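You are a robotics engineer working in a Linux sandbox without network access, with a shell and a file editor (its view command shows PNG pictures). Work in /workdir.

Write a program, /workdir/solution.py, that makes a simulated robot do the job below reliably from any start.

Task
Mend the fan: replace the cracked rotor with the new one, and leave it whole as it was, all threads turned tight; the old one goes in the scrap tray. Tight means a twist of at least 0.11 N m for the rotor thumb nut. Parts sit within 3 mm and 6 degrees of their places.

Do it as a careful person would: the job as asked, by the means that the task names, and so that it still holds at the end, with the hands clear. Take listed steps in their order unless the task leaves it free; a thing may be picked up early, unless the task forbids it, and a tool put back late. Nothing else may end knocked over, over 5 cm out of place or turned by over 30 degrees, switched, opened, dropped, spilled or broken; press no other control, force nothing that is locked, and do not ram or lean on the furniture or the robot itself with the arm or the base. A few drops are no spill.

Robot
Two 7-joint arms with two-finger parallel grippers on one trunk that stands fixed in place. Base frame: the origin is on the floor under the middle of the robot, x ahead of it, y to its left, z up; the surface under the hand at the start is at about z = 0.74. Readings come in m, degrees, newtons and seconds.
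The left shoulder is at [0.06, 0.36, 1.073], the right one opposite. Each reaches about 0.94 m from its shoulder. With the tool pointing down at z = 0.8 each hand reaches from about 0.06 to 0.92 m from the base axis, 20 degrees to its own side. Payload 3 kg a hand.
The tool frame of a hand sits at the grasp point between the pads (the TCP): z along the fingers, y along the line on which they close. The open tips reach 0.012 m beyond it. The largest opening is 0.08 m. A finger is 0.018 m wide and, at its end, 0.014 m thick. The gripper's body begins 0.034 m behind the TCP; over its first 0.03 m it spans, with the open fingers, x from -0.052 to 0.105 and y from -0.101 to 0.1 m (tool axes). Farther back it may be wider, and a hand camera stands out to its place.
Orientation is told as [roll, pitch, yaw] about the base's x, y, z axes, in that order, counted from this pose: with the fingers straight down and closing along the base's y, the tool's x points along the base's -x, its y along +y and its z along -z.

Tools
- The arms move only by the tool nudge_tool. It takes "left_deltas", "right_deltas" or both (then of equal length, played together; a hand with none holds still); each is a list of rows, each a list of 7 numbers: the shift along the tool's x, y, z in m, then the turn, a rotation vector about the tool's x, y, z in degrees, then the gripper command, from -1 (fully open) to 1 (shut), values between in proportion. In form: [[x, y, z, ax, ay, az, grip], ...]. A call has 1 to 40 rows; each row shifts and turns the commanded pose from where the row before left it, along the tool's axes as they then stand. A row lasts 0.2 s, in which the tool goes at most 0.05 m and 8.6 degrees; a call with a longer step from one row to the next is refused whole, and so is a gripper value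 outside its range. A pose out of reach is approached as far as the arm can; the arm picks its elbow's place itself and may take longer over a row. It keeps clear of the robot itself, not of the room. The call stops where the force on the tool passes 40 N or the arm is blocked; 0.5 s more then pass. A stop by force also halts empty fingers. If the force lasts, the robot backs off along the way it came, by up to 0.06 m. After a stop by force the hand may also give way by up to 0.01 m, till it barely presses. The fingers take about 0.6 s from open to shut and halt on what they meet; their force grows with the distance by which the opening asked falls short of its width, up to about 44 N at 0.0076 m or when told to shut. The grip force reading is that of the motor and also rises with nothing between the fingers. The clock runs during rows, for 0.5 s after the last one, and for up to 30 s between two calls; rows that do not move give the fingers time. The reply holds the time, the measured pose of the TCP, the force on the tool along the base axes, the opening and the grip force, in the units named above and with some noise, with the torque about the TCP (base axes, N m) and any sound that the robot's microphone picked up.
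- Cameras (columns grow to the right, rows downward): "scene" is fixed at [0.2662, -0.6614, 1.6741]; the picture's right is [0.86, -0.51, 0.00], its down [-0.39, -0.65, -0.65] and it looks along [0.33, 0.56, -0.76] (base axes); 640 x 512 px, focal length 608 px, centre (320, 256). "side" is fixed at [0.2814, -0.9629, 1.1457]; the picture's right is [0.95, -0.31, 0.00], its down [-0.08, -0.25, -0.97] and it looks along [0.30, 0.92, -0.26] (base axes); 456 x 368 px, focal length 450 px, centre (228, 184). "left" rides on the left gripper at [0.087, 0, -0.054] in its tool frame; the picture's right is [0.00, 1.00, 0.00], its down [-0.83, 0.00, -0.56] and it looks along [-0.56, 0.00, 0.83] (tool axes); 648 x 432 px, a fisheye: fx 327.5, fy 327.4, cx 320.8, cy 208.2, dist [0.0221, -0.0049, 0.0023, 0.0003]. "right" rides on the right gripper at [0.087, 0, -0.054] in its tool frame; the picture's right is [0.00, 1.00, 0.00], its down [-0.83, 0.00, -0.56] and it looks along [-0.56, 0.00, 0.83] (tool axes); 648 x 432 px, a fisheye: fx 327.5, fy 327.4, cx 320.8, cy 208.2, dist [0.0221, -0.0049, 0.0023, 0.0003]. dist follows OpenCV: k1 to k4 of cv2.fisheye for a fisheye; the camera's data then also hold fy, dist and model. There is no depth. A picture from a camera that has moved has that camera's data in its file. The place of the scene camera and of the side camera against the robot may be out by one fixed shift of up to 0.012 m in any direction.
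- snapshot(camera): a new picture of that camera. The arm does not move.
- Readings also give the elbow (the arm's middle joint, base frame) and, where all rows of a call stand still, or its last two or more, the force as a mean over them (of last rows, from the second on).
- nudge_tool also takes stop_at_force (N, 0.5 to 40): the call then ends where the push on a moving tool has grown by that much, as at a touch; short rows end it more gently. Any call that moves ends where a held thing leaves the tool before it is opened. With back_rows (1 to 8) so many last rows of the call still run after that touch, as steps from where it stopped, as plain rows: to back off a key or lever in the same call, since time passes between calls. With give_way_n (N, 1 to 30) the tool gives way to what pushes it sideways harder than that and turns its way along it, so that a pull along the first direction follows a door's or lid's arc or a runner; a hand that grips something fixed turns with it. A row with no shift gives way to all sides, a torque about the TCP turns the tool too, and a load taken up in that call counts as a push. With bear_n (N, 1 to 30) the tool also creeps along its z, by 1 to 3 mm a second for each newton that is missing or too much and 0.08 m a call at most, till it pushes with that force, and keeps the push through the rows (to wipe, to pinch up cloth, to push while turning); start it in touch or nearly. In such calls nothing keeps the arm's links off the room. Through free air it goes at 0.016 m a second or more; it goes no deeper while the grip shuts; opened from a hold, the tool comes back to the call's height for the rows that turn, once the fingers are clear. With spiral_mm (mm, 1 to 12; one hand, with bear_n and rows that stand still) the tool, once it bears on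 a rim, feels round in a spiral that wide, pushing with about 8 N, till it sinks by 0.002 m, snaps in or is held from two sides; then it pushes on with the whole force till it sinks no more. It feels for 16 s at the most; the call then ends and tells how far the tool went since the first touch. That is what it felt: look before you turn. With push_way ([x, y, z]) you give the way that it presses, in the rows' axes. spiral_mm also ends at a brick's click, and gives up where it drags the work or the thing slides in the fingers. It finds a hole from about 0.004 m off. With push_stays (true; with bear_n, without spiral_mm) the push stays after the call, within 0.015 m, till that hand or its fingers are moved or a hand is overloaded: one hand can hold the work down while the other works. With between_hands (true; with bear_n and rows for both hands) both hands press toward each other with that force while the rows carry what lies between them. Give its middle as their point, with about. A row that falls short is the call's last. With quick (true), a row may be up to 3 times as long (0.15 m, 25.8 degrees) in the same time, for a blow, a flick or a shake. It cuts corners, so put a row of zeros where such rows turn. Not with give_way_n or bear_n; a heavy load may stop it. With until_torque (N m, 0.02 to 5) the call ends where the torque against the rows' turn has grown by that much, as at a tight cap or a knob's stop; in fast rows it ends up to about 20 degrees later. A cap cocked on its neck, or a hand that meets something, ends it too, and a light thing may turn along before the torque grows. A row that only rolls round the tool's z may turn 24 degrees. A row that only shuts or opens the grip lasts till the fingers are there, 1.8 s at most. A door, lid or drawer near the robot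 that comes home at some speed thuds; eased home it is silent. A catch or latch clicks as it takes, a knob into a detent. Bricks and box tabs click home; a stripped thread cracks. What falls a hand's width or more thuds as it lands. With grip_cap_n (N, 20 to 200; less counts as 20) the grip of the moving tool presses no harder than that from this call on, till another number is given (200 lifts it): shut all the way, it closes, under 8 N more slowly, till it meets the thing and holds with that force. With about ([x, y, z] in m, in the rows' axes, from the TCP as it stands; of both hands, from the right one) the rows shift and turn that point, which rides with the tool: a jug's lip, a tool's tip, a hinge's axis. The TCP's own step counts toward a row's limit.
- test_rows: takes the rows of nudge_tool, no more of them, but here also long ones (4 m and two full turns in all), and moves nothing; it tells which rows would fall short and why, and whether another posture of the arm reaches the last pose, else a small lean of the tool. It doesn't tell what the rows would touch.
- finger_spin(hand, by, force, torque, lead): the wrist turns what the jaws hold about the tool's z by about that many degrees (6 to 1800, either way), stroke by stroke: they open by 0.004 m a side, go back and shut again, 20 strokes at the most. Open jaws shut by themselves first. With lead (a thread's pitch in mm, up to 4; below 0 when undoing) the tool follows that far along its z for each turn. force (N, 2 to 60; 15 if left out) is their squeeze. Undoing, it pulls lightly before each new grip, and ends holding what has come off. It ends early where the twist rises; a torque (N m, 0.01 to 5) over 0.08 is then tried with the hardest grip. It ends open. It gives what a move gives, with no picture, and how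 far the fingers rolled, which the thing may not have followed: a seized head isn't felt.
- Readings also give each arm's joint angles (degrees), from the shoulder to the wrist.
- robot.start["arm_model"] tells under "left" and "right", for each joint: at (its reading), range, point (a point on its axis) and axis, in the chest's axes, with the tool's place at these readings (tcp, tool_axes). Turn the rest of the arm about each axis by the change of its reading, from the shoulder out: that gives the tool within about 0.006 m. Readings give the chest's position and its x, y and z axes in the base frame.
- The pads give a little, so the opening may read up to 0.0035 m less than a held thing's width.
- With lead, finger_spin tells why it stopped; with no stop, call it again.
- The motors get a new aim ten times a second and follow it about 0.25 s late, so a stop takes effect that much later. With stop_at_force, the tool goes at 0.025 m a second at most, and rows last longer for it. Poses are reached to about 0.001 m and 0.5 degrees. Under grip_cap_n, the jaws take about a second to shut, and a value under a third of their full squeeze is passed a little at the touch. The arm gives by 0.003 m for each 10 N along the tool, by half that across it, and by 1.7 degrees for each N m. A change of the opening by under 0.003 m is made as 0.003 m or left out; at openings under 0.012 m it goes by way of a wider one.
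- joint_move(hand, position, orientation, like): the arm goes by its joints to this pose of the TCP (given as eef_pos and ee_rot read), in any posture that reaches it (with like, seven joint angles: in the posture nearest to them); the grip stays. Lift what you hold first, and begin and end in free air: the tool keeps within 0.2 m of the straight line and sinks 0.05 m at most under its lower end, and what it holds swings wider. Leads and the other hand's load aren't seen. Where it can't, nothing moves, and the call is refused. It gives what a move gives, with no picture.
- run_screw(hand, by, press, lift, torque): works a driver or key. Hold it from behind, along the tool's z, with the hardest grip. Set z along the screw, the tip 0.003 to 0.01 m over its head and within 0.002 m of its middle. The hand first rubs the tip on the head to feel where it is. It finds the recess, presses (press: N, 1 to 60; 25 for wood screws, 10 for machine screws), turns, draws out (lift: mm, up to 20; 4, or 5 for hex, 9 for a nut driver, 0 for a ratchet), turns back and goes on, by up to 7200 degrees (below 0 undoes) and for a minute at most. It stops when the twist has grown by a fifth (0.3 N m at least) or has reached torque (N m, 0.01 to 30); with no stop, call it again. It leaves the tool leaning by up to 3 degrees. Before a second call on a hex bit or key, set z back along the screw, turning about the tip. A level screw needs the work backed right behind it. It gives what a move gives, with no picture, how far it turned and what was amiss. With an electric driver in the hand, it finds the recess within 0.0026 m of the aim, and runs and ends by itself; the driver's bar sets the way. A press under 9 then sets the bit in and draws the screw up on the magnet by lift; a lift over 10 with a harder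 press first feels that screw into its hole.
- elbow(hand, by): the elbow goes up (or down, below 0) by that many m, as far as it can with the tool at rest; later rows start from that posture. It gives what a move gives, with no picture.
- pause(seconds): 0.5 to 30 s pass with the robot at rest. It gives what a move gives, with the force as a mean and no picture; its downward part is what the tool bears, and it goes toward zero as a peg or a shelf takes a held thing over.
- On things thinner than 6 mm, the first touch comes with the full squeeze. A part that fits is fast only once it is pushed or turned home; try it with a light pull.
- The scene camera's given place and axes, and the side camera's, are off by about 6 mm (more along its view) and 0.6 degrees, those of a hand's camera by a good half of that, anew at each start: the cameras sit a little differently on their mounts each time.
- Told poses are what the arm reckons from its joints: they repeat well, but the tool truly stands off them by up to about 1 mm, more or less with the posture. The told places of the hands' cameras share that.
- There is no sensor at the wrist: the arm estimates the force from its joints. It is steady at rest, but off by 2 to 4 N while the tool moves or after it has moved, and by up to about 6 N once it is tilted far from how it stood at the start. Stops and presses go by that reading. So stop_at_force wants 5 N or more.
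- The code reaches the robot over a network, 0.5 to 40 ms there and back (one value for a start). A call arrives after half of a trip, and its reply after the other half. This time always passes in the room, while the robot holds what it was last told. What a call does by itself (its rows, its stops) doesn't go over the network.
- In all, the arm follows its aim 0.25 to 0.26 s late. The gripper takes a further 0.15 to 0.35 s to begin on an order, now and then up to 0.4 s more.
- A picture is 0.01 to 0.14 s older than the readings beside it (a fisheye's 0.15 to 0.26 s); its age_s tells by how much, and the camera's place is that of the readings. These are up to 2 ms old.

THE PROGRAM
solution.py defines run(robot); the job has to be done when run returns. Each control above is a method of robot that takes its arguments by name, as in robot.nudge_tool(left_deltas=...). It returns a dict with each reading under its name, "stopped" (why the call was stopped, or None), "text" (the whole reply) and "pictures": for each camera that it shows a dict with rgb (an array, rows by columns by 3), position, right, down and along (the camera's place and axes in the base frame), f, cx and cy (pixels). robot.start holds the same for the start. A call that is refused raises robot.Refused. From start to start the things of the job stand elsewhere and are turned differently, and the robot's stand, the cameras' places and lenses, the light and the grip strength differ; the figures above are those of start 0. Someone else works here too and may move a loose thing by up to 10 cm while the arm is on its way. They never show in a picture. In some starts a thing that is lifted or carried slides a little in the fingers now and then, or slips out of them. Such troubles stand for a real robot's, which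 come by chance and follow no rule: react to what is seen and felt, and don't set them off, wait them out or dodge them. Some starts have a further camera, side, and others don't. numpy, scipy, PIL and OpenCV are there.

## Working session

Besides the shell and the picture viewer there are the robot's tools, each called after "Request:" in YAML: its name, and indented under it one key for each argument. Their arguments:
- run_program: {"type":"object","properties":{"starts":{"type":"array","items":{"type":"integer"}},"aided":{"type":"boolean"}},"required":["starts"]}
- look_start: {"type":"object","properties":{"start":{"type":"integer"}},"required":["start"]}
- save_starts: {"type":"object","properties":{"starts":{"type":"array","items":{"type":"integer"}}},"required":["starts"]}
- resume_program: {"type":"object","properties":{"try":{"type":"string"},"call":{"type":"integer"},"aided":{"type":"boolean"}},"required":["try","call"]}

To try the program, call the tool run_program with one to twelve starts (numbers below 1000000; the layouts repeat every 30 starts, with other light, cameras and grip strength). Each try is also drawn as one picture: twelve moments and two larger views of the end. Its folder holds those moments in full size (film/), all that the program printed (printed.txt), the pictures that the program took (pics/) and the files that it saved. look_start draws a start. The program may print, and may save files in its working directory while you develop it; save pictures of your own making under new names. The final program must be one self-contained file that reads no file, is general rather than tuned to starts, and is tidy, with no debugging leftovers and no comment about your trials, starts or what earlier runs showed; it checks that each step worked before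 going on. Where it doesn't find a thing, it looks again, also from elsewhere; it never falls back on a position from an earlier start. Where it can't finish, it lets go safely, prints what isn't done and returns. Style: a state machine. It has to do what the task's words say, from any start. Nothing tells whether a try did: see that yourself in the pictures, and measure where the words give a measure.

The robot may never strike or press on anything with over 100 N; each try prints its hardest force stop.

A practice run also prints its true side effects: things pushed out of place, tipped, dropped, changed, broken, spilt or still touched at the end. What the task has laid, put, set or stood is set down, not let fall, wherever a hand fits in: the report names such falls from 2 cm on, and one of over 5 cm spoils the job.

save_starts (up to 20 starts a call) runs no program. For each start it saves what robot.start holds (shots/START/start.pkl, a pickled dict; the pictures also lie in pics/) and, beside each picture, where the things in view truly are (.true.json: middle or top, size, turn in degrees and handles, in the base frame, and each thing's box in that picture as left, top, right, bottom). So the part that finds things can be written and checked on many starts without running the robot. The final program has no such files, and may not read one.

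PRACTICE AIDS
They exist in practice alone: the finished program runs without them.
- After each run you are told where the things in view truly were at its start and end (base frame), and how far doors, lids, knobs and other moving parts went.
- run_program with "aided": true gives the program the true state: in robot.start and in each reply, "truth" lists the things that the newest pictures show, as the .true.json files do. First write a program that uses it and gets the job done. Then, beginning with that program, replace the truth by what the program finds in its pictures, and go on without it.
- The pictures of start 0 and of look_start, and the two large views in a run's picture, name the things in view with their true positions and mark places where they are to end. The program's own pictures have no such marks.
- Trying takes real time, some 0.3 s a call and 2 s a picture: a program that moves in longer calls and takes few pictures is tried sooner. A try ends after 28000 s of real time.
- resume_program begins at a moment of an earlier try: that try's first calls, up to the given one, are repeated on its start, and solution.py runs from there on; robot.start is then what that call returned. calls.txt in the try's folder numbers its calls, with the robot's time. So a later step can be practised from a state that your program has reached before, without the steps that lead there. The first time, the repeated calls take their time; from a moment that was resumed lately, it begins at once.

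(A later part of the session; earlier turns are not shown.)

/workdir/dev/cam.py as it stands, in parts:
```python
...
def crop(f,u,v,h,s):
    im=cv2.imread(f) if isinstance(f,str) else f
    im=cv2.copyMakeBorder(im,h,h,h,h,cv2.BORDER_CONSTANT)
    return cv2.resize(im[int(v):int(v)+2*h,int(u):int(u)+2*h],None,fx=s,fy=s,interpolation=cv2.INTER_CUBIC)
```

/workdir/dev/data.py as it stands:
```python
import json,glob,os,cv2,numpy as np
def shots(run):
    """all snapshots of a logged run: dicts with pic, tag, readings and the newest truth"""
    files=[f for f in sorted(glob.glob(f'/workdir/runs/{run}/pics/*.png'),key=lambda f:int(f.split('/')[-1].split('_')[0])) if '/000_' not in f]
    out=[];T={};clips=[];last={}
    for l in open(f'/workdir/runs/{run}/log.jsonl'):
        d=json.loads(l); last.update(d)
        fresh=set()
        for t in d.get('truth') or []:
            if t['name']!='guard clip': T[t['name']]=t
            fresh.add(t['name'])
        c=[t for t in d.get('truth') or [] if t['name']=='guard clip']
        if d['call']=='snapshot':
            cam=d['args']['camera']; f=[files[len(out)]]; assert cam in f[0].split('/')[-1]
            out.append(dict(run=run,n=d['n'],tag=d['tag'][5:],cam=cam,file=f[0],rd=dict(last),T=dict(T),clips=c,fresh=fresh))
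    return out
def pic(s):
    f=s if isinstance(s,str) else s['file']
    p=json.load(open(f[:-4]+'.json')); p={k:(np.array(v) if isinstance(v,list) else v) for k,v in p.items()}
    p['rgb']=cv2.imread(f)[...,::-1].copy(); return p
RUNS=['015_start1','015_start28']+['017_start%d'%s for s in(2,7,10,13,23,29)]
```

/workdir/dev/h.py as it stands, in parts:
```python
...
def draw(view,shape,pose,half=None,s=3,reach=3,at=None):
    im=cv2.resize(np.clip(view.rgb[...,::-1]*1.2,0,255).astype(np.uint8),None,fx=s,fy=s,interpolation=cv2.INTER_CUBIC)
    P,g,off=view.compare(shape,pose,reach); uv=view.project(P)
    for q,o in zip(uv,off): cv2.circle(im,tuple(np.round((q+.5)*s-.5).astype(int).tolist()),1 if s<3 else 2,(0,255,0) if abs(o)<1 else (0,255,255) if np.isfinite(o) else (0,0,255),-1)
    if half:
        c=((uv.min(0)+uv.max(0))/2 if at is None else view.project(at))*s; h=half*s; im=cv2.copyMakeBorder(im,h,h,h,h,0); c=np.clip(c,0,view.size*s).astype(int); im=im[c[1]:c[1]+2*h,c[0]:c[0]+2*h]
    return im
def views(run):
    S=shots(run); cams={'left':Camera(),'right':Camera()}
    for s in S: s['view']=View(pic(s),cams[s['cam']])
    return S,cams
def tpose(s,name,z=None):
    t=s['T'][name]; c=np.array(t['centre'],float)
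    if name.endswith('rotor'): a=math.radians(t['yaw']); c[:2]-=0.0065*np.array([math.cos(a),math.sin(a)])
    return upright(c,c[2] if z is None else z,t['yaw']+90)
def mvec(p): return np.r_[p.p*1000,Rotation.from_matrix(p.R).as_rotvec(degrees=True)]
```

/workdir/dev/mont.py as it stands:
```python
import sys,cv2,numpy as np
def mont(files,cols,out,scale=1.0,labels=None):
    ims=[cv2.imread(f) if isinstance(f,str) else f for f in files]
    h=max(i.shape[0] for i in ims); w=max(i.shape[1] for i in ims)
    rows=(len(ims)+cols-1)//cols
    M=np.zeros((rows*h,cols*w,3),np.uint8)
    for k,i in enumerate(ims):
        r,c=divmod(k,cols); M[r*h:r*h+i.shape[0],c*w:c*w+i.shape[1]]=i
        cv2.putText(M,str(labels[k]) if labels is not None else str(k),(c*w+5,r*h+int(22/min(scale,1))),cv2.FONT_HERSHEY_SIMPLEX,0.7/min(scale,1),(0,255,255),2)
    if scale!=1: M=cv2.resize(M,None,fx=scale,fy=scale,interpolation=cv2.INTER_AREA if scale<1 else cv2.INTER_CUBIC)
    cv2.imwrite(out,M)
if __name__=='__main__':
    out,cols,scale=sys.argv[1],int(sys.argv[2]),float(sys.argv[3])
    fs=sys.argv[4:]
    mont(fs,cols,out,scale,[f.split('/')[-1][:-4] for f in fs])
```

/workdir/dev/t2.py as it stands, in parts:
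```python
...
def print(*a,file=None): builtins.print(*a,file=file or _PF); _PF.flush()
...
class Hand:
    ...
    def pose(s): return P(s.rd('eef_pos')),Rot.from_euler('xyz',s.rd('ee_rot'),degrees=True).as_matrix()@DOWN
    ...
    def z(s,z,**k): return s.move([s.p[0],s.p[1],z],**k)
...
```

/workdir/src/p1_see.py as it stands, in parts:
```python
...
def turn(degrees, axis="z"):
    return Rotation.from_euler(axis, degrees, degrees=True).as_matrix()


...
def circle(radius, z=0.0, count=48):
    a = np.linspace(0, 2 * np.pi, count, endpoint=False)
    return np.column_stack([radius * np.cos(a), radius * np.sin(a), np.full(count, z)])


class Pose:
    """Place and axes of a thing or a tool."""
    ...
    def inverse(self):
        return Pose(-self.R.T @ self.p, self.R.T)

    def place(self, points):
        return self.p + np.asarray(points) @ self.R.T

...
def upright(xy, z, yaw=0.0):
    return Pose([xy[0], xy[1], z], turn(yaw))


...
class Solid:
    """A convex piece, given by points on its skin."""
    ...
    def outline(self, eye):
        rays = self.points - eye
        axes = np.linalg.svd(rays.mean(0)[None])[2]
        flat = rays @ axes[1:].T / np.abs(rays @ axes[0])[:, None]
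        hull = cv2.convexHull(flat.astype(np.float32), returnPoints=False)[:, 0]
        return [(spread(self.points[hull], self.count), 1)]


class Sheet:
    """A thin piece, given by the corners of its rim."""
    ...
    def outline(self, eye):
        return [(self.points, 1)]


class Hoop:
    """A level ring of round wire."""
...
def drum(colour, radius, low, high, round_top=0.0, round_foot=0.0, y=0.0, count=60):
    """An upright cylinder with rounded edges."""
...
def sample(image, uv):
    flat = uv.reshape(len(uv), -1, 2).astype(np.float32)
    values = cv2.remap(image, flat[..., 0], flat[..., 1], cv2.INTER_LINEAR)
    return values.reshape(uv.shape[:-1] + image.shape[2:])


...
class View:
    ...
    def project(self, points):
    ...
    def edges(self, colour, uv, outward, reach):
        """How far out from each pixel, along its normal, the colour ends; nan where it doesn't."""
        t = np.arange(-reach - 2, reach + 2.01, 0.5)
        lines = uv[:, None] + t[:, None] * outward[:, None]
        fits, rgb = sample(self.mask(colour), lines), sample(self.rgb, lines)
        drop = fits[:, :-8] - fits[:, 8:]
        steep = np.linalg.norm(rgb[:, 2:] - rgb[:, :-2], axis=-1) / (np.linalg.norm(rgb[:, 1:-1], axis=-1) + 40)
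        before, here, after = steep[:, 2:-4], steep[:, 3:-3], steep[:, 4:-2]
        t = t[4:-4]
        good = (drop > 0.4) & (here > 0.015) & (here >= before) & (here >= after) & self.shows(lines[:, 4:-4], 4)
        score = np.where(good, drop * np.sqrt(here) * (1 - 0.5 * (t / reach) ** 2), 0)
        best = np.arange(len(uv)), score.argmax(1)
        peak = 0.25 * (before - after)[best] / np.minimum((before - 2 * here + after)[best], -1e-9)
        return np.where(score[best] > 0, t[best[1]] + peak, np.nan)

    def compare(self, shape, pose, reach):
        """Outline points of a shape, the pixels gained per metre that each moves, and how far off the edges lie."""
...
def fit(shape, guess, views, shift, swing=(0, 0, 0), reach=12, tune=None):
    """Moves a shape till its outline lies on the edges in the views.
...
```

```bash
cd /workdir
cd dev && sed -i "s/^RUNS=.*/RUNS=['015_start1','015_start28']+['017_start%d'%s for s in(2,7,10,13,23,29)]; SET=['018_start17','018_start9','018_start4']/" data.py && cat > g2.py <<'E'
from h import *
from scipy.optimize import least_squares
def closed(q): return [drum('green',q[0],q[1],0.941,q[2],q[3],count=80)]+[drum('red',q[4],0.887,0.907,q[5],q[6],y=s*0.118) for s in(1,-1)]
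def shapefit(make,q,sets,sig,free=6,reach=3,n=4):
    """shape numbers q by bundle adjustment with a free pose per picture"""
    q=np.array(q,float); sig=np.array(sig,float); q0=q.copy()
    for it in range(n):
        H=np.diag(1/sig**2); b=(q0-q)/sig**2; sups=[]
        for k,(v,p,sh,sw) in enumerate(sets):
            p,sup=fit(make(q),p,[v],sh,sw,reach=reach); sets[k]=(v,p,sh,sw); sups.append(sup)
            P,g,off=v.compare(make(q),p,3); ok=np.isfinite(off); Jq=[]
            for i in range(len(q)):
                d=q.copy(); d[i]+=2e-5; eye=p.inverse().place(v.pose.p)
                P2=np.concatenate([p.place(l) for pc in make(d) for l,_ in pc.outline(eye)]); Jq.append(np.clip(np.sum((P2-P)*g,1)/2e-5,-2e4,2e4))
            Jq=np.array(Jq).T[ok]; Jp=(np.hstack([g@p.R,np.cross(P-p.p,g)@p.R])*np.r_[sh,np.radians(sw)])[ok]; o=off[ok]; w=1/(1+(o/0.8)**2)**2
            A=np.linalg.inv((Jp.T*w)@Jp+np.eye(6)); B=(Jq.T*w)@Jp
            H+=(Jq.T*w)@Jq-B@A@B.T; b+=(Jq.T*w)@o-B@A@((Jp.T*w)@o)
        q+=np.linalg.solve(H,b)
    print('q mm',q*1000,'+-',np.sqrt(np.diag(np.linalg.inv(H)))*1000,'support %.2f'%np.mean(sups)); return q
if __name__=='__main__':
  q=[0.022,0.925,0.002,0.001,0.009,0.002,0.001]; D={r:views(r) for r in SET}
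  for rnd in range(2):
    sets=[]
    for r,(S,cams) in D.items():
        for h in('left','right'):
            C=[s for s in S if s['tag']=='calib' and s['cam']==h]; V=[s['view'] for s in C]; cams[h].mount=Pose([0,0,0])
            t=upright(C[0]['T']['fan guard']['centre'],0)
            p,sup=fit(closed(q),t,V,(0.01,0.01,0),(0,0,5),reach=16,tune=cams[h])
            each=[fit(closed(q),p,[v],(0.01,0.01,0),(0,0,5),reach=4) for v in V]
            print(r,h[0],mvec(t.inverse()*p)[[0,1,5]],'%.2f'%sup,mvec(cams[h].mount),'each',np.array([mvec(p.inverse()*e)[:2] for e,_ in each]).ravel().round(1))
            sets+=[(v,p,(0.002,0.002,0.001),(0.3,0.3,1)) for v in V]
    q=shapefit(closed,q,sets,[0.001,0.003,0.002,0.002,0.001,0.002,0.002])
E
python3 g2.py
```

```text
Traceback (most recent call last):
  File "/workdir/dev/g2.py", line 21, in <module>
    q=[0.022,0.925,0.002,0.001,0.009,0.002,0.001]; D={r:views(r) for r in SET}
                                                        ~~~~~^^^
  File "/workdir/dev/h.py", line 17, in views
    for s in S: s['view']=View(pic(s),cams[s['cam']])
                                      ~~~~^^^^^^^^^^
KeyError: 'scene'
```

```bash
cd /workdir/dev && sed -i "s/cams={'left':Camera(),'right':Camera()}/cams={k:Camera() for k in('left','right','scene','side')}/" h.py && python3 g2.py
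```

```text
018_start17 l [ 0.46 -0.47  0.28] 0.65 [ 1.85 -2.24 -2.57 -0.14  0.18  0.08] each [-0.3 -0.1  0.3  0.2  0.   0.2 -0.  -0.1 -0.  -0.2]
018_start17 r [ 0.72 -0.53  0.37] 0.59 [ 0.14  0.17  0.44 -0.12  0.04  0.03] each [ 0.1 -0.  -0.1 -0.   0.1  0.3 -0.1 -0.1  0.  -0. ]
018_start9 l [ 0.6   0.97 -0.38] 0.55 [ 1.9   0.45 -7.17 -0.01  0.46  0.27] each [ 0.4 -1.1 -0.2  0.   0.1  0.1 -0.1  0.   0.  -0.1]
018_start9 r [ 0.76  0.82 -0.23] 0.65 [ 2.07  1.76 -3.27 -0.02  0.08  0.01] each [ 0.1 -0.1  0.2  0.3 -0.   0.1 -0.1  0.3 -0.  -0.1]
018_start4 l [-0.55  0.33 -0.31] 0.65 [ 3.64  1.04 -7.97  0.04  0.17  0.05] each [-0.1 -0.1 -0.3 -0.1  0.1 -0.  -0.3  0.1 -0.1 -0.2]
018_start4 r [-0.7   1.06  0.08] 0.70 [ 2.71 -3.67  2.04 -0.19 -0.1  -0.12] each [-0.2  0.1  0.2  0.1  0.3  0.1 -0.2 -0.2  0.  -0.3]
q mm [ 21.69 923.17   1.08   2.49   8.64   2.35   1.28] +- [0.03 0.8  0.2  1.01 0.02 0.19 0.19] support 0.78
018_start17 l [ 0.36 -0.54  0.18] 0.79 [ 1.85 -2.07 -2.73 -0.1   0.16  0.07] each [-0.3 -0.3  0.2  0.1 -0.1  0.2  0.1 -0.1 -0.  -0.2]
018_start17 r [ 0.72 -0.44  0.17] 0.76 [-0.08  0.18  0.18 -0.15  0.14  0.1 ] each [ 0.  -0.1 -0.1 -0.   0.1  0.2 -0.1 -0.1  0.1 -0.1]
018_start9 l [ 0.5   0.9  -0.16] 0.68 [ 2.04  0.7  -7.11  0.07  0.38  0.22] each [ 0.3 -1.  -0.  -0.   0.   0.1  0.  -0.  -0.   0.1]
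018_start9 r [ 0.7   0.92 -0.31] 0.75 [ 1.78  1.6  -3.42 -0.13  0.21  0.1 ] each [ 0.2 -0.1  0.2  0.2 -0.1 -0.   0.   0.3 -0.2 -0.2]
018_start4 l [-0.73  0.23 -0.28] 0.77 [ 3.4   1.11 -7.82  0.03  0.23  0.09] each [-0.1  0.   0.   0.   0.1 -0.1 -0.1  0.1 -0.  -0.1]
018_start4 r [-0.76  1.06 -0.02] 0.80 [ 2.73 -3.42  1.92 -0.1  -0.1  -0.12] each [-0.2  0.2  0.  -0.1  0.1  0.1 -0.1 -0.1 -0.  -0.1]
q mm [ 21.63 921.98   0.74   3.95   8.63   2.16   1.48] +- [0.03 0.77 0.21 0.97 0.02 0.2  0.2 ] support 0.78
```

```bash
cd /workdir/dev && python3 - <<'E'
s=open('../src/p1_see.py').read()
s=s.replace("""        steep = np.linalg.norm(rgb[:, 2:] - rgb[:, :-2], axis=-1) / (np.linalg.norm(rgb[:, 1:-1], axis=-1) + 40)
""","""        steep = np.linalg.norm(rgb[:, 2:] - rgb[:, :-2], axis=-1) / (np.linalg.norm(rgb, axis=-1).mean(1)[:, None] + 40)
""")
open('../src/p1_see.py','w').write(s)
E
python3 g2.py | tail -7; sed -i 's/fits, rgb = sample(self.mask(colour), lines), sample(self.rgb, lines)/fits, rgb = sample(self.mask(colour), lines), sample(self.rgb, lines)**2\/200/' ../src/p1_see.py; python3 g2.py | tail -7; sed -i 's/sample(self.rgb, lines)\*\*2\/200/sample(self.rgb, lines)/' ../src/p1_see.py
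```

```text
018_start17 l [ 0.39 -0.56  0.19] 0.79 [ 1.88 -2.18 -2.67 -0.12  0.14  0.06] each [-0.3 -0.3  0.1  0.1 -0.2  0.2  0.  -0.1 -0.  -0.1]
018_start17 r [ 0.72 -0.43  0.16] 0.76 [-0.1   0.15  0.29 -0.13  0.15  0.12] each [-0.  -0.1 -0.1 -0.   0.1  0.2 -0.1 -0.   0.1 -0.1]
018_start9 l [ 0.54  0.93 -0.15] 0.69 [ 2.08  0.7  -6.98  0.09  0.37  0.21] each [ 0.2 -1.1 -0.  -0.   0.   0.1  0.1 -0.  -0.   0.1]
018_start9 r [ 0.7   0.92 -0.3 ] 0.76 [ 1.79  1.42 -3.33 -0.16  0.21  0.1 ] each [ 0.2 -0.1  0.2  0.2 -0.2 -0.   0.   0.3 -0.2 -0.2]
018_start4 l [-0.71  0.23 -0.29] 0.80 [ 3.39  1.03 -7.72  0.03  0.23  0.1 ] each [-0.1  0.   0.   0.   0.1 -0.1 -0.   0.1 -0.1 -0.1]
018_start4 r [-0.78  1.07 -0.01] 0.80 [ 2.72 -3.52  2.03 -0.11 -0.09 -0.11] each [-0.2  0.1  0.  -0.1  0.1  0.1 -0.1 -0.1 -0.  -0.1]
q mm [ 21.7  922.4    0.92   3.23   8.73   2.46   1.1 ] +- [0.03 0.76 0.21 0.96 0.02 0.2  0.2 ] support 0.79
018_start17 l [ 0.43 -0.53  0.21] 0.77 [ 1.89 -2.25 -2.35 -0.07  0.15  0.06] each [-0.4 -0.3  0.1  0.1 -0.2  0.2  0.1 -0.1 -0.  -0. ]
018_start17 r [ 0.73 -0.41  0.16] 0.74 [-0.07 -0.02  0.62 -0.13  0.15  0.12] each [-0.1 -0.2 -0.1 -0.   0.1  0.1 -0.1 -0.1  0.1 -0.1]
018_start9 l [ 0.54  0.92 -0.15] 0.64 [ 2.13  0.55 -6.66  0.11  0.34  0.19] each [ 0.2 -1.2 -0.  -0.   0.  -0.   0.1 -0.  -0.   0.1]
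018_start9 r [ 0.75  0.95 -0.31] 0.76 [ 1.74  1.2  -2.99 -0.17  0.23  0.11] each [ 0.2 -0.2  0.2  0.2 -0.2 -0.  -0.   0.2 -0.1 -0.1]
018_start4 l [-0.72  0.26 -0.31] 0.76 [ 3.38  0.81 -7.46  0.02  0.24  0.11] each [-0.1 -0.   0.   0.   0.1 -0.1  0.   0.1 -0.  -0.1]
018_start4 r [-0.75  1.1  -0.  ] 0.80 [ 2.8  -3.64  2.31 -0.1  -0.11 -0.12] each [-0.2  0.1  0.  -0.   0.2  0.1 -0.1 -0.1 -0.  -0.2]
q mm [ 21.83 921.61   1.51   3.92   8.98   3.16   0.39] +- [0.03 0.74 0.2  0.94 0.02 0.19 0.19] support 0.77
```

```bash
cd /workdir/dev && cat >> h.py <<'E'
CLOSED=[drum('green',0.0217,0.9225,0.941,0.001,0.003,count=80)]+[drum('red',0.00873,0.887,0.907,0.0024,0.0011,y=s*0.118) for s in(1,-1)]
def calibrated(run):
    S,cams=views(run)
    for h in('left','right'):
        C=[s for s in S if s['tag']=='calib' and s['cam']==h]
        fit(CLOSED,upright(C[0]['T']['fan guard']['centre'],0),[s['view'] for s in C[1:]],(0.01,0.01,0),(0,0,5),reach=16,tune=cams[h])
    return S,cams
def ortho(v,pose,half,res):
    n=int(2*half/res); g=(np.arange(n)-(n-1)/2)*res; X,Y=np.meshgrid(g,-g)
    im=np.clip(sample(v.rgb,v.project(pose.place(np.dstack([X,Y,0*X]))))[...,::-1]*1.4,0,255).astype(np.uint8)
    for a in np.arange(-0.2,0.2,0.01):
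        for b in np.arange(-0.2,0.2,0.01): cv2.circle(im,(int(round((n-1)/2+a/res)),int(round((n-1)/2-b/res))),1+(abs(a)+abs(b)<1e-6)*2,(0,255,255),-1)
    return im
E
cat > g3.py <<'E'
from h import *
from g2 import shapefit
S,cams=calibrated('018_start17')
def tb(s,half,end,lo,hi): return Solid('pale',[[x,s*y,z] for x in(-half,half) for y in(0.103,end) for z in(lo,hi)],70)
def rear(q): return [Hoop('pale',q[0],0.880,q[1])]+[tb(s,q[2],q[3],q[4],q[5]) for s in(1,-1)]
C=[s for s in S if s['tag'] in('orbit bare','orbit nut on','bare shaft','nut on fan','old rotor','rotor fitted')]
sets=[]
q=[0.101,0.003,0.012,0.13,0.879,0.883]
for s in C:
    p,sup=fit(rear(q),upright([0.46,0],0),[s['view']],(0.005,0.005,0.003),(0,0,3)); sets.append((s['view'],p,(0.003,0.003,0.003),(0,0,2)))
q=shapefit(rear,q,sets,[0.0002,0.001,0.003,0.002,0.003,0.003])
for s,t in zip(C,sets): print(s['tag'],s['cam'][0],mvec(t[1]))
ims=[draw(sets[0][0],rear(q),sets[0][1],s=1),draw(sets[3][0],rear(q),sets[3][1],s=1),draw(sets[7][0],rear(q),sets[7][1],s=1)]
def guard(q): return [Hoop('pale',q[0],0.886,q[1])]+[tb(s,q[2],q[3],q[4],q[5]) for s in(1,-1)]+CLOSED[:1]
C=[s for s in S if s['tag'] in('orbit guard','fan guard far','fan guard near','fan guard set down')]; sets=[]
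q=[0.101,0.003,0.012,0.13,0.883,0.887]
for s in C:
    p,sup=fit(guard(q),tpose(s,'fan guard',-0.143),[s['view']],(0.005,0.005,0.003),(0,0,3)); sets.append((s['view'],p,(0.003,0.003,0.003),(0,0,2)))
q=shapefit(guard,q,sets,[0.001,0.001,0.003,0.002,0.003,0.003])
for s,t in zip(C,sets): print(s['tag'],mvec(t[1]),s['T']['fan guard']['centre'])
ims+=[draw(sets[i][0],guard(q),sets[i][1],s=1) for i in(0,2,4)]
mont(ims,3,'/tmp/a.png')
C=[s for s in S if s['tag']=='orbit rotor']; print(C[0]['T']['new rotor'])
mont([ortho(s['view'],tpose(s,'new rotor',0.75),0.095,0.0003) for s in C],3,'/tmp/b.png')
E
python3 g3.py
```

```text
q mm [100.96   2.98  11.88 131.3  877.86 882.6 ] +- [0.18 0.02 0.07 0.26 0.19 0.12] support 0.49
nut on fan l [462.25  -0.5   -1.1    0.     0.     0.4 ]
orbit nut on l [462.44  -0.46  -0.8    0.     0.     0.46]
orbit nut on l [462.     0.1   -0.96   0.     0.     0.44]
orbit nut on l [462.17  -1.31  -0.86   0.     0.     0.51]
orbit nut on l [461.34  -1.75  -0.99   0.     0.    -2.03]
old rotor r [462.55   0.18  -0.83   0.     0.     0.5 ]
bare shaft l [461.98  -0.25  -0.89   0.     0.     0.43]
orbit bare l [462.45  -0.29  -0.93   0.     0.     0.47]
orbit bare l [461.93   0.35  -0.85   0.     0.     0.47]
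orbit bare l [462.27  -1.06  -0.81   0.     0.     0.54]
orbit bare l [461.44  -1.5   -1.14   0.     0.     0.2 ]
rotor fitted l [462.46  -0.37  -0.85   0.     0.     0.44]
q mm [101.7    2.9   11.85 132.02 883.21 886.  ] +- [0.11 0.03 0.09 0.22 0.4  0.2 ] support 0.63
fan guard set down [ 732.56  159.67 -144.55    0.      0.      0.68] [0.73, 0.16, 0.769]
orbit guard [ 732.45  159.47 -144.67    0.      0.      0.75] [0.73, 0.16, 0.769]
orbit guard [ 732.01  160.41 -144.88    0.      0.      0.75] [0.73, 0.16, 0.769]
orbit guard [ 732.29  158.25 -144.91    0.      0.      0.65] [0.73, 0.16, 0.769]
fan guard far [ 732.43  158.88 -146.07    0.      0.      0.74] [0.73, 0.16, 0.769]
fan guard near [ 732.47  159.47 -144.2     0.      0.      0.7 ] [0.73, 0.16, 0.769]
{'name': 'new rotor', 'centre': [0.498, 0.309, 0.757], 'size': [0.151, 0.162, 0.034], 'yaw': 79.0, 'tilt': 0, 'foot_top_z': [0.74, 0.774]}
```

View /tmp/a.png

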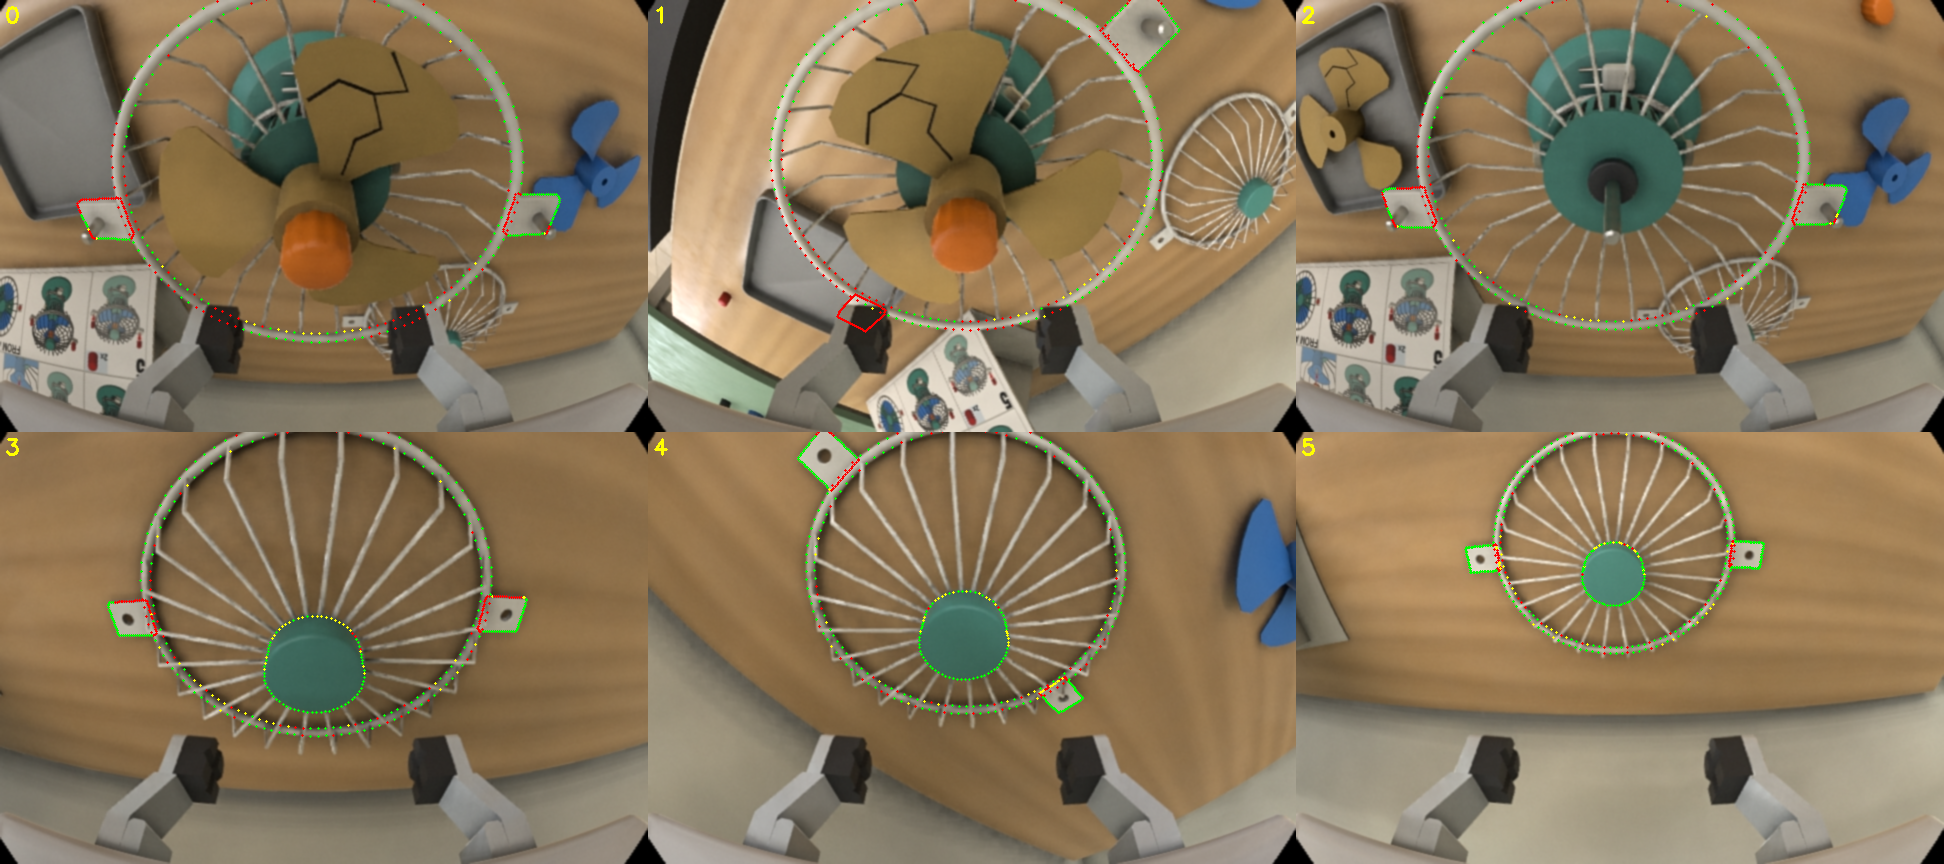

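View /tmp/b.png

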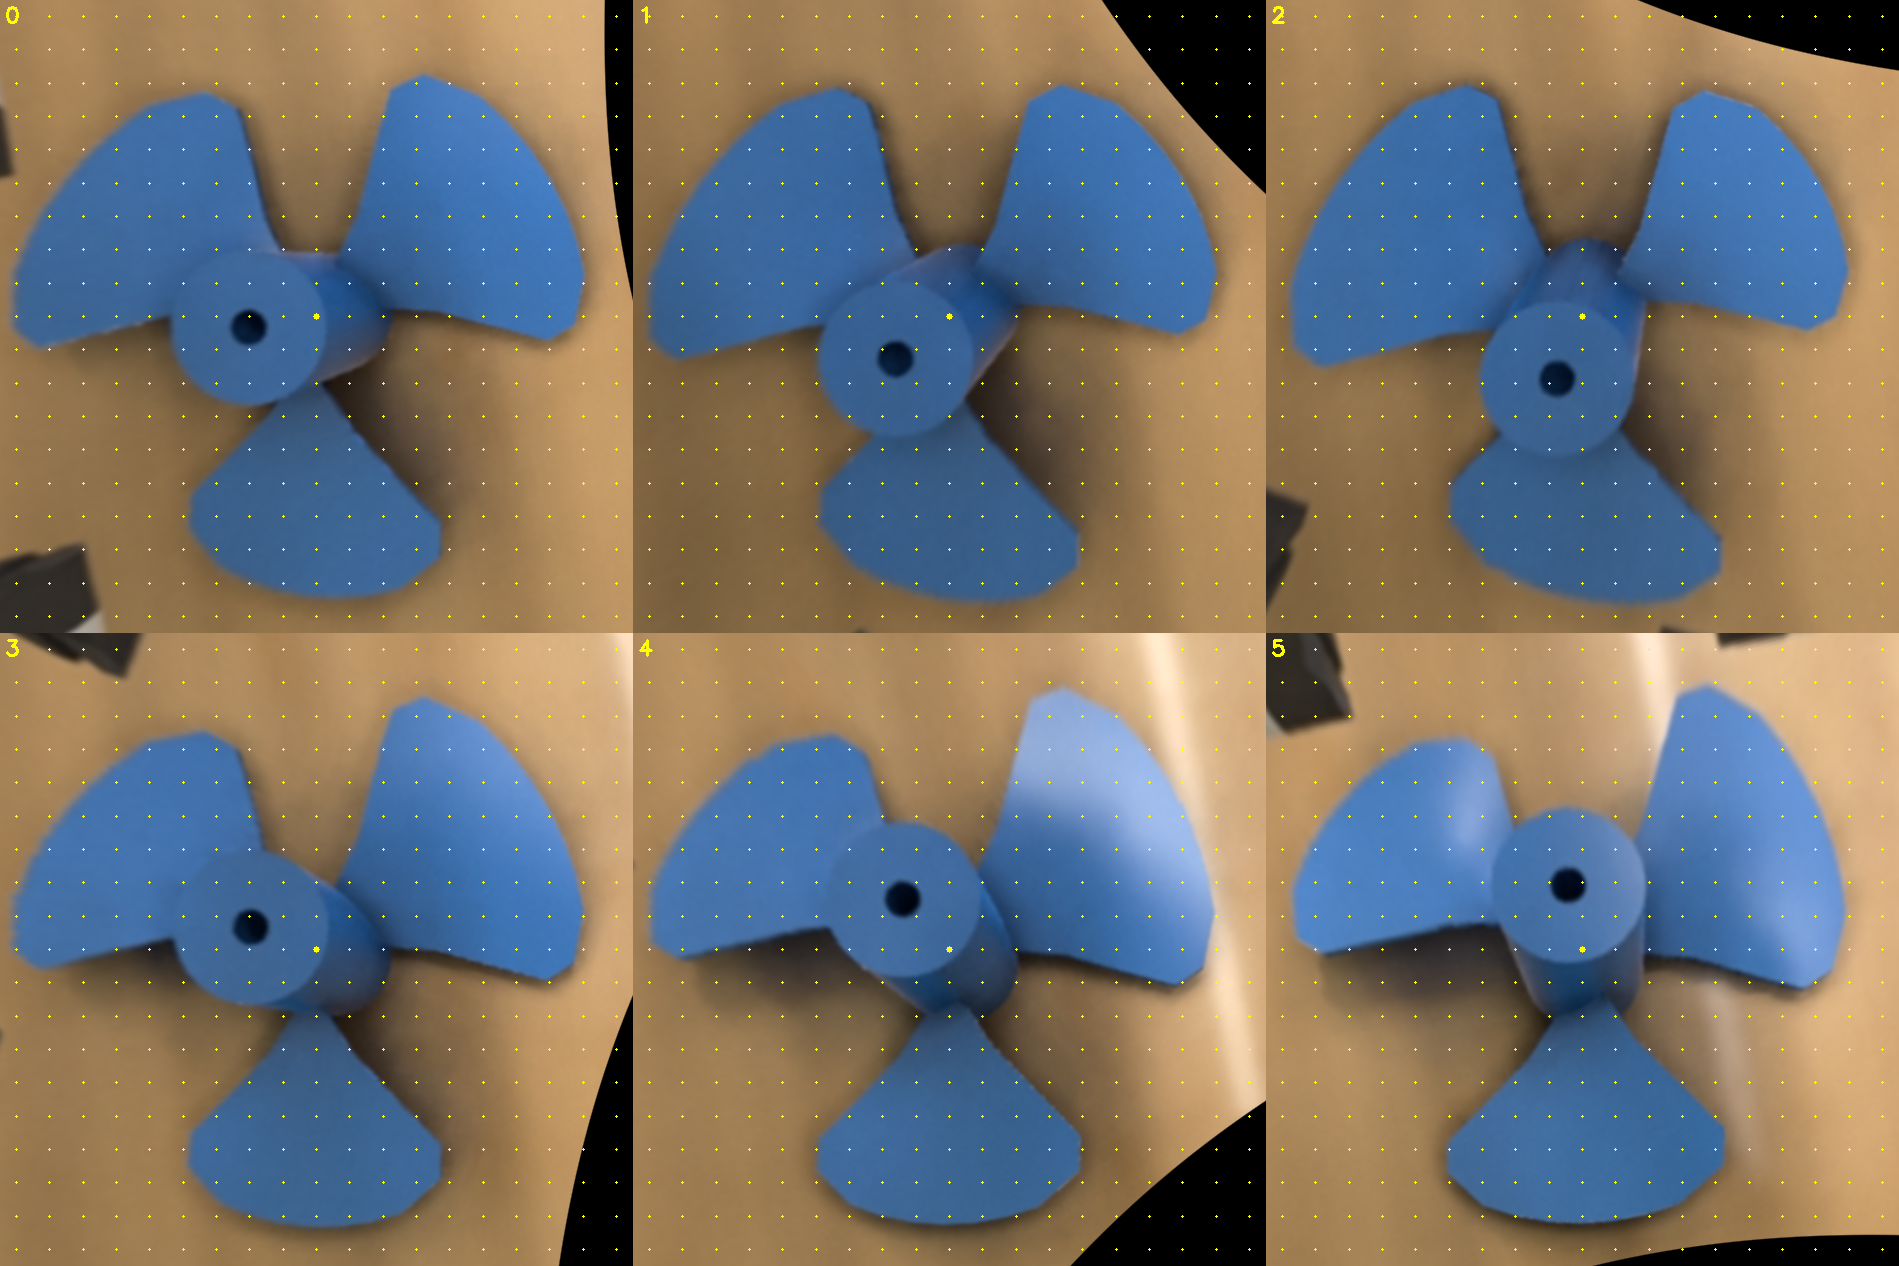

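```bash
cd /workdir/dev && python3 - <<'E'
s=open('g2.py').read()
s=s.replace("p,sup=fit(make(q),p,[v],sh,sw,reach=reach)","vs=v if isinstance(v,list) else [v]; p,sup=fit(make(q),p,vs,sh,sw,reach=reach)")
old=s[s.index("            P,g,off=v.compare"):s.index("            Jq=np.array(Jq).T[ok]")]
new="""            P,g,off=[np.concatenate(c) for c in zip(*[w.compare(make(q),p,max(3,reach-it)) for w in vs])]; ok=np.isfinite(off); Jq=[]
            for i in range(len(q)):
                d=q.copy(); d[i]+=2e-5
                P2=np.concatenate([p.place(l) for w in vs for pc in make(d) for l,_ in pc.outline(p.inverse().place(w.pose.p))]); Jq.append(np.clip(np.sum((P2-P)*g,1)/2e-5,-2e4,2e4))
"""
s=s.replace(old,new).replace("w=1/(1+(o/0.8)**2)**2","w=1/(1+(o/(0.8*max(1,reach-it-2)))**2)**2")
open('g2.py','w').write(s)
E
cat > g4.py <<'E'
from h import *
from g2 import shapefit
S,cams=calibrated('018_start17')
V=lambda t:[s['view'] for s in S if s['tag']==t]
def tb(s,half,end,lo,hi): return Solid('pale',[[x,s*y,z] for x in(-half,half) for y in(0.103,end) for z in(lo,hi)],70)
def rear(q): return [Hoop('pale',q[0],q[6],q[1])]+[tb(s,q[2],q[3],q[4],q[5]) for s in(1,-1)]
sets=[(V(t),upright([0.4614,-0.0005],0),(0.003,0.003,0),(0,0,2)) for t in('orbit bare','orbit nut on')]
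q=shapefit(rear,[0.100,0.003,0.012,0.13,0.879,0.883,0.880],sets,[0.002,0.001,0.003,0.002,0.003,0.003,0.003],reach=4); print([mvec(t[1]) for t in sets]); fan=sets[0][1]
def base(q): return [drum('green',q[0],0.74,q[1],q[2],0.0,count=100)]
sets=[(V('orbit bare')+V('orbit nut on'),fan,(0.0003,0.0003,0),(0,0,0))]
shapefit(base,[0.075,0.755,0.004],sets,[0.005,0.01,0.005],reach=8,n=8)
def nut(q): return [drum('orange',q[0],q[1],q[2],q[3],0.0005)]
sets=[(V('orbit nut on'),fan,(0.002,0.002,0),(0,0,0))]
shapefit(nut,[0.0135,0.894,0.914,0.002],sets,[0.002,0.002,0.002,0.002],reach=4); print(mvec(sets[0][1]))
def guard(q): return [Hoop('pale',q[0],q[6],q[1])]+[tb(s,q[2],q[3],q[4],q[5]) for s in(1,-1)]+[drum('green',q[7],0.9225,q[8],0.001,0.003)]
sets=[(V('orbit guard'),upright([0.731,0.159],-0.143),(0.003,0.003,0),(0,0,2))]
shapefit(guard,[0.100,0.003,0.012,0.13,0.883,0.887,0.886,0.0217,0.941],sets,[0.002,0.001,0.003,0.002,0.003,0.003,0.003,0.001,0.003],reach=5,n=6); print(mvec(sets[0][1]))
def rotor(q):
    h=q[:18].reshape(6,3); z0=q[18]
    rim=np.vstack([h*[1,1,1],[[0,-q[19],0]],(h*[-1,1,-1])[::-1]])+[0,0,z0]
    return [Sheet('blue',rim@turn(a).T,70) for a in(0,120,240)]+[drum('blue',q[20],0,0.034,0.0005,0.0005,count=40)]
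s0=[s for s in S if s['tag']=='orbit rotor'][0]
for sg in(1,-1):
    h=np.array([(7,-17),(13,-28),(38,-55),(39,-66),(30,-76),(15,-81)])/1000; h=np.c_[h,sg*np.array([4,5,7,7,5,2.5])/1000]
    sets=[(V('orbit rotor'),tpose(s0,'new rotor',0.74),(0.003,0.003,0),(0,0,2))]
    q=shapefit(rotor,np.r_[h.ravel(),0.010,0.083,0.019],sets,[0.004]*20+[0.001],reach=9,n=10); print(mvec(sets[0][1]))
    if sg==1 or True: mont([draw(v,rotor(q),sets[0][1],s=1) for v in V('orbit rotor')],3,f'/tmp/a{sg}.png')
E
python3 g4.py
```

```text
q mm [ 99.91   2.97  11.83 130.03 878.39 882.97 880.52] +- [0.04 0.02 0.08 0.13 0.23 0.15 0.07] support 0.47
[array([461.5 ,  -0.31,   0.  ,   0.  ,   0.  ,   0.43]), array([461.49,  -0.58,   0.  ,   0.  ,   0.  ,   0.43])]
q mm [ 75.62 749.47   2.77] +- [0.09 2.41 2.83] support 0.41
q mm [ 14.21 894.87 913.69   3.02] +- [0.06 0.22 0.72 1.09] support 0.81
[461.36  -0.59   0.     0.     0.     0.43]
q mm [ 99.9    2.84  11.67 129.89 884.24 887.07 887.45  21.75 940.51] +- [0.09 0.04 0.12 0.19 0.6  0.27 0.17 0.07 0.19] support 0.65
[ 731.14  159.42 -143.      0.      0.      0.74]
q mm [  5.72 -14.24   6.32  16.55 -30.63   7.25  41.79 -56.27   8.1   41.51 -66.27   6.72  29.2  -76.98   4.29  15.02 -80.99   2.21  12.1   82.35  19.24] +- [0.37 0.61 0.28 0.43 0.5  0.13 0.13 0.18 0.13 0.14 0.21 0.15 0.31 0.2  0.14 0.83 0.17 0.18 0.06 0.11 0.07] support 0.72
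[497.68 302.5  740.     0.     0.   168.86]
q mm [  7.84 -17.44   6.32  16.65 -30.74   7.27  41.7  -56.16   8.05  41.59 -66.16   6.71  29.42 -76.87   4.3   16.03 -80.8    2.36  12.09  82.43  19.24] +- [0.27 0.39 0.22 0.42 0.49 0.13 0.11 0.16 0.13 0.14 0.19 0.15 0.3  0.19 0.14 0.82 0.17 0.18 0.06 0.11 0.07] support 0.73
[497.68 302.5  740.     0.     0.   168.86]
```

```bash
cd /workdir && grep -h -A5 -E "\(3, \[-?0.0[0-9]*, -?0.0[0-9]*, -0.008," runs/018_start17/log.txt runs/017_start7/log.txt | grep "  t " | cut -c1-100 | head -16; grep -A4 "bear_=24" runs/018_start17/log.txt | grep -A2 bear | cut -c1-200 | head -8; grep -A3 "finge " runs/018_start17/log.txt | cut -c1-330 | grep -v -E "nudge|snap"
```

```text
    t 100.9 l [0.461, -0.0014, 0.9411] [0.4, -0.1, -89.7] F [3.6, -2.0, 7.3] Mz -0.04 w 0.0424 42.4
    t 102.8 l [0.461, -0.0013, 0.9411] [0.4, -0.1, -89.7] F [1.0, -0.3, -1.1] Mz -0.03 w 0.0652 0.0
    t 103.8 l [0.4596, 0.0005, 0.9863] [0.0, -0.1, -89.8] F [0.7, 0.6, -1.7] Mz 0.07 w 0.0652 0.0
    t 156.4 r [0.4615, -0.001, 0.9414] [-0.4, -0.3, 90.1] F [-1.8, 1.3, 4.3] Mz -0.09 w 0.0424 41.5
    t 157.6 r [0.462, -0.0014, 0.9404] [0.0, -0.1, 90.1] F [0.9, 0.3, -0.1] Mz -0.06 w 0.0652 0.1
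    t 158.5 r [0.4615, -0.0014, 0.9894] [-0.1, -0.1, 90.1] F [-0.1, 0.6, -1.4] Mz -0.19 w 0.0652 0.1
    t 866.7 l [0.4614, 0.0003, 0.9413] [0.5, -0.3, -90.0] F [0.4, -0.1, 6.3] Mz 0.03 w 0.0424 41.4
    t 868.3 l [0.4613, 0.0005, 0.9412] [0.5, -0.3, -90.0] F [-0.4, 1.9, 0.2] Mz 0.01 w 0.0652 0.2
    t 869.2 l [0.4604, 0.0013, 0.9873] [0.0, 0.3, -90.0] F [-0.9, 1.0, -1.2] Mz -0.16 w 0.0652 0.0
    t 925.2 r [0.461, 0.0002, 0.9405] [-0.1, 0.1, 90.1] F [1.3, -0.9, 5.0] Mz -0.07 w 0.0424 41.6
    t 926.4 r [0.461, 0.0002, 0.9392] [-0.1, 0.1, 90.2] F [-0.8, 0.1, 1.3] Mz -0.07 w 0.0652 0.1
    t 927.4 r [0.4608, -0.0003, 0.9885] [-0.1, 0.1, 90.1] F [0.5, -0.8, -0.4] Mz -0.18 w 0.0652 0.0
    t 73.0 l [0.4605, -0.0514, 0.9416] [0.5, -0.2, -90.0] F [-0.9, -2.9, 6.9] Mz -0.13 w 0.0423 39.4
    t 74.6 l [0.4604, -0.0513, 0.9416] [0.4, -0.2, -90.0] F [-2.0, -0.4, -0.4] Mz -0.14 w 0.0654 0.1
    t 75.5 l [0.4601, -0.0501, 0.9866] [0.1, 0.2, -90.0] F [-1.2, -0.7, -0.9] Mz -0.12 w 0.0654 0.1
    t 116.8 r [0.4616, -0.0499, 0.9422] [0.1, -0.3, 90.0] F [-1.1, 2.8, 6.0] Mz 0.05 w 0.0423 38.9
48 nudge left_=(8, [0.0, 0.0, 0.0, 0.0, 0.0, 0.0], 1.0) bear_=24 push_=True
    t 66.2 l [0.4603, -0.0011, 0.9418] [0.2, -0.2, -89.7] F [-4.8, 3.0, 23.1] Mz 0.06 w 0.0424 41.9
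49 nudge right=(12, [-0.1317, 0.1505, 0.0399, 0.0839, -0.0552, -90.025], 0.0)
--
84 nudge right=(8, [0.0, 0.0, 0.0, 0.0, 0.0, 0.0], 1.0) bear_=24 push_=True
    t 118.5 r [0.4613, -0.0014, 0.942] [-0.2, -0.1, 90.0] F [-7.6, -2.2, 23.5] Mz -0.11 w 0.0424 41.9
85 nudge left_=(12, [-0.1315, -0.1504, 0.0408, 0.0285, 0.1391, 89.9499], 0.0)
--
181 finge hand=left by=-720 lead=-1.25
    t 314.3 l [0.4604, -0.0001, 0.913] [-0.8, 0.3, -0.4] F [-0.1, 1.0, -0.9] Mz 0.0 w 0.0424 0.1
    ! fingers rolled: -720.0
    ! strokes: 7
--
183 finge hand=left by=-720 lead=-1.25
    t 379.4 l [0.4612, -0.0002, 0.9165] [0.2, 0.6, -0.5] F [0.9, 0.4, 0.0] Mz -0.09 w 0.0424 0.1
    ! fingers rolled: -720.0
    ! strokes: 6
--
185 finge hand=left by=-720 lead=-1.25
    t 443.6 l [0.4613, -0.0002, 0.9229] [0.1, 0.2, 0.2] F [-0.3, 1.4, -1.7] Mz 0.04 w 0.0276 20.1
    ! fingers rolled: -720.0
    ! strokes: 6
--
337 finge hand=left by=720 lead=1.25 torqu=0.16
    t 655.9 l [0.4612, -0.0001, 0.9159] [0.3, 0.3, 179.5] F [-0.3, 0.9, -0.3] Mz 0.0 w 0.0416 0.0
    ! fingers rolled: 720.0
    ! strokes: 5
--
341 finge hand=left by=720 lead=1.25 torqu=0.16
    t 706.8 l [0.4612, -0.0002, 0.9135] [0.1, 0.3, 179.9] F [0.3, 1.6, 0.2] Mz -0.03 w 0.0416 0.1
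    ! fingers rolled: 720.0
    ! strokes: 5
--
345 finge hand=left by=720 lead=1.25 torqu=0.16
    t 766.0 l [0.4608, -0.0008, 0.9123] [-0.2, 0.2, -115.2] F [-0.8, 1.7, -0.3] Mz 0.05 w 0.0416 0.1
    ! fingers rolled: 678.0
    ! strokes: 6
```

```bash
cd /workdir/dev
python3 - <<'E'
from h import *
from cam import crop
S,cams=calibrated('018_start9')
s=[s for s in S if s['tag']=='clip over spot'][0]; u=s['view'].project([0.461,-0.409,0.749])
mont([s['file'],crop(s['file'],u[0],u[1],54,4),S[-1]['file']],3,'/tmp/a.png')
E
```

```text
(no output)
```

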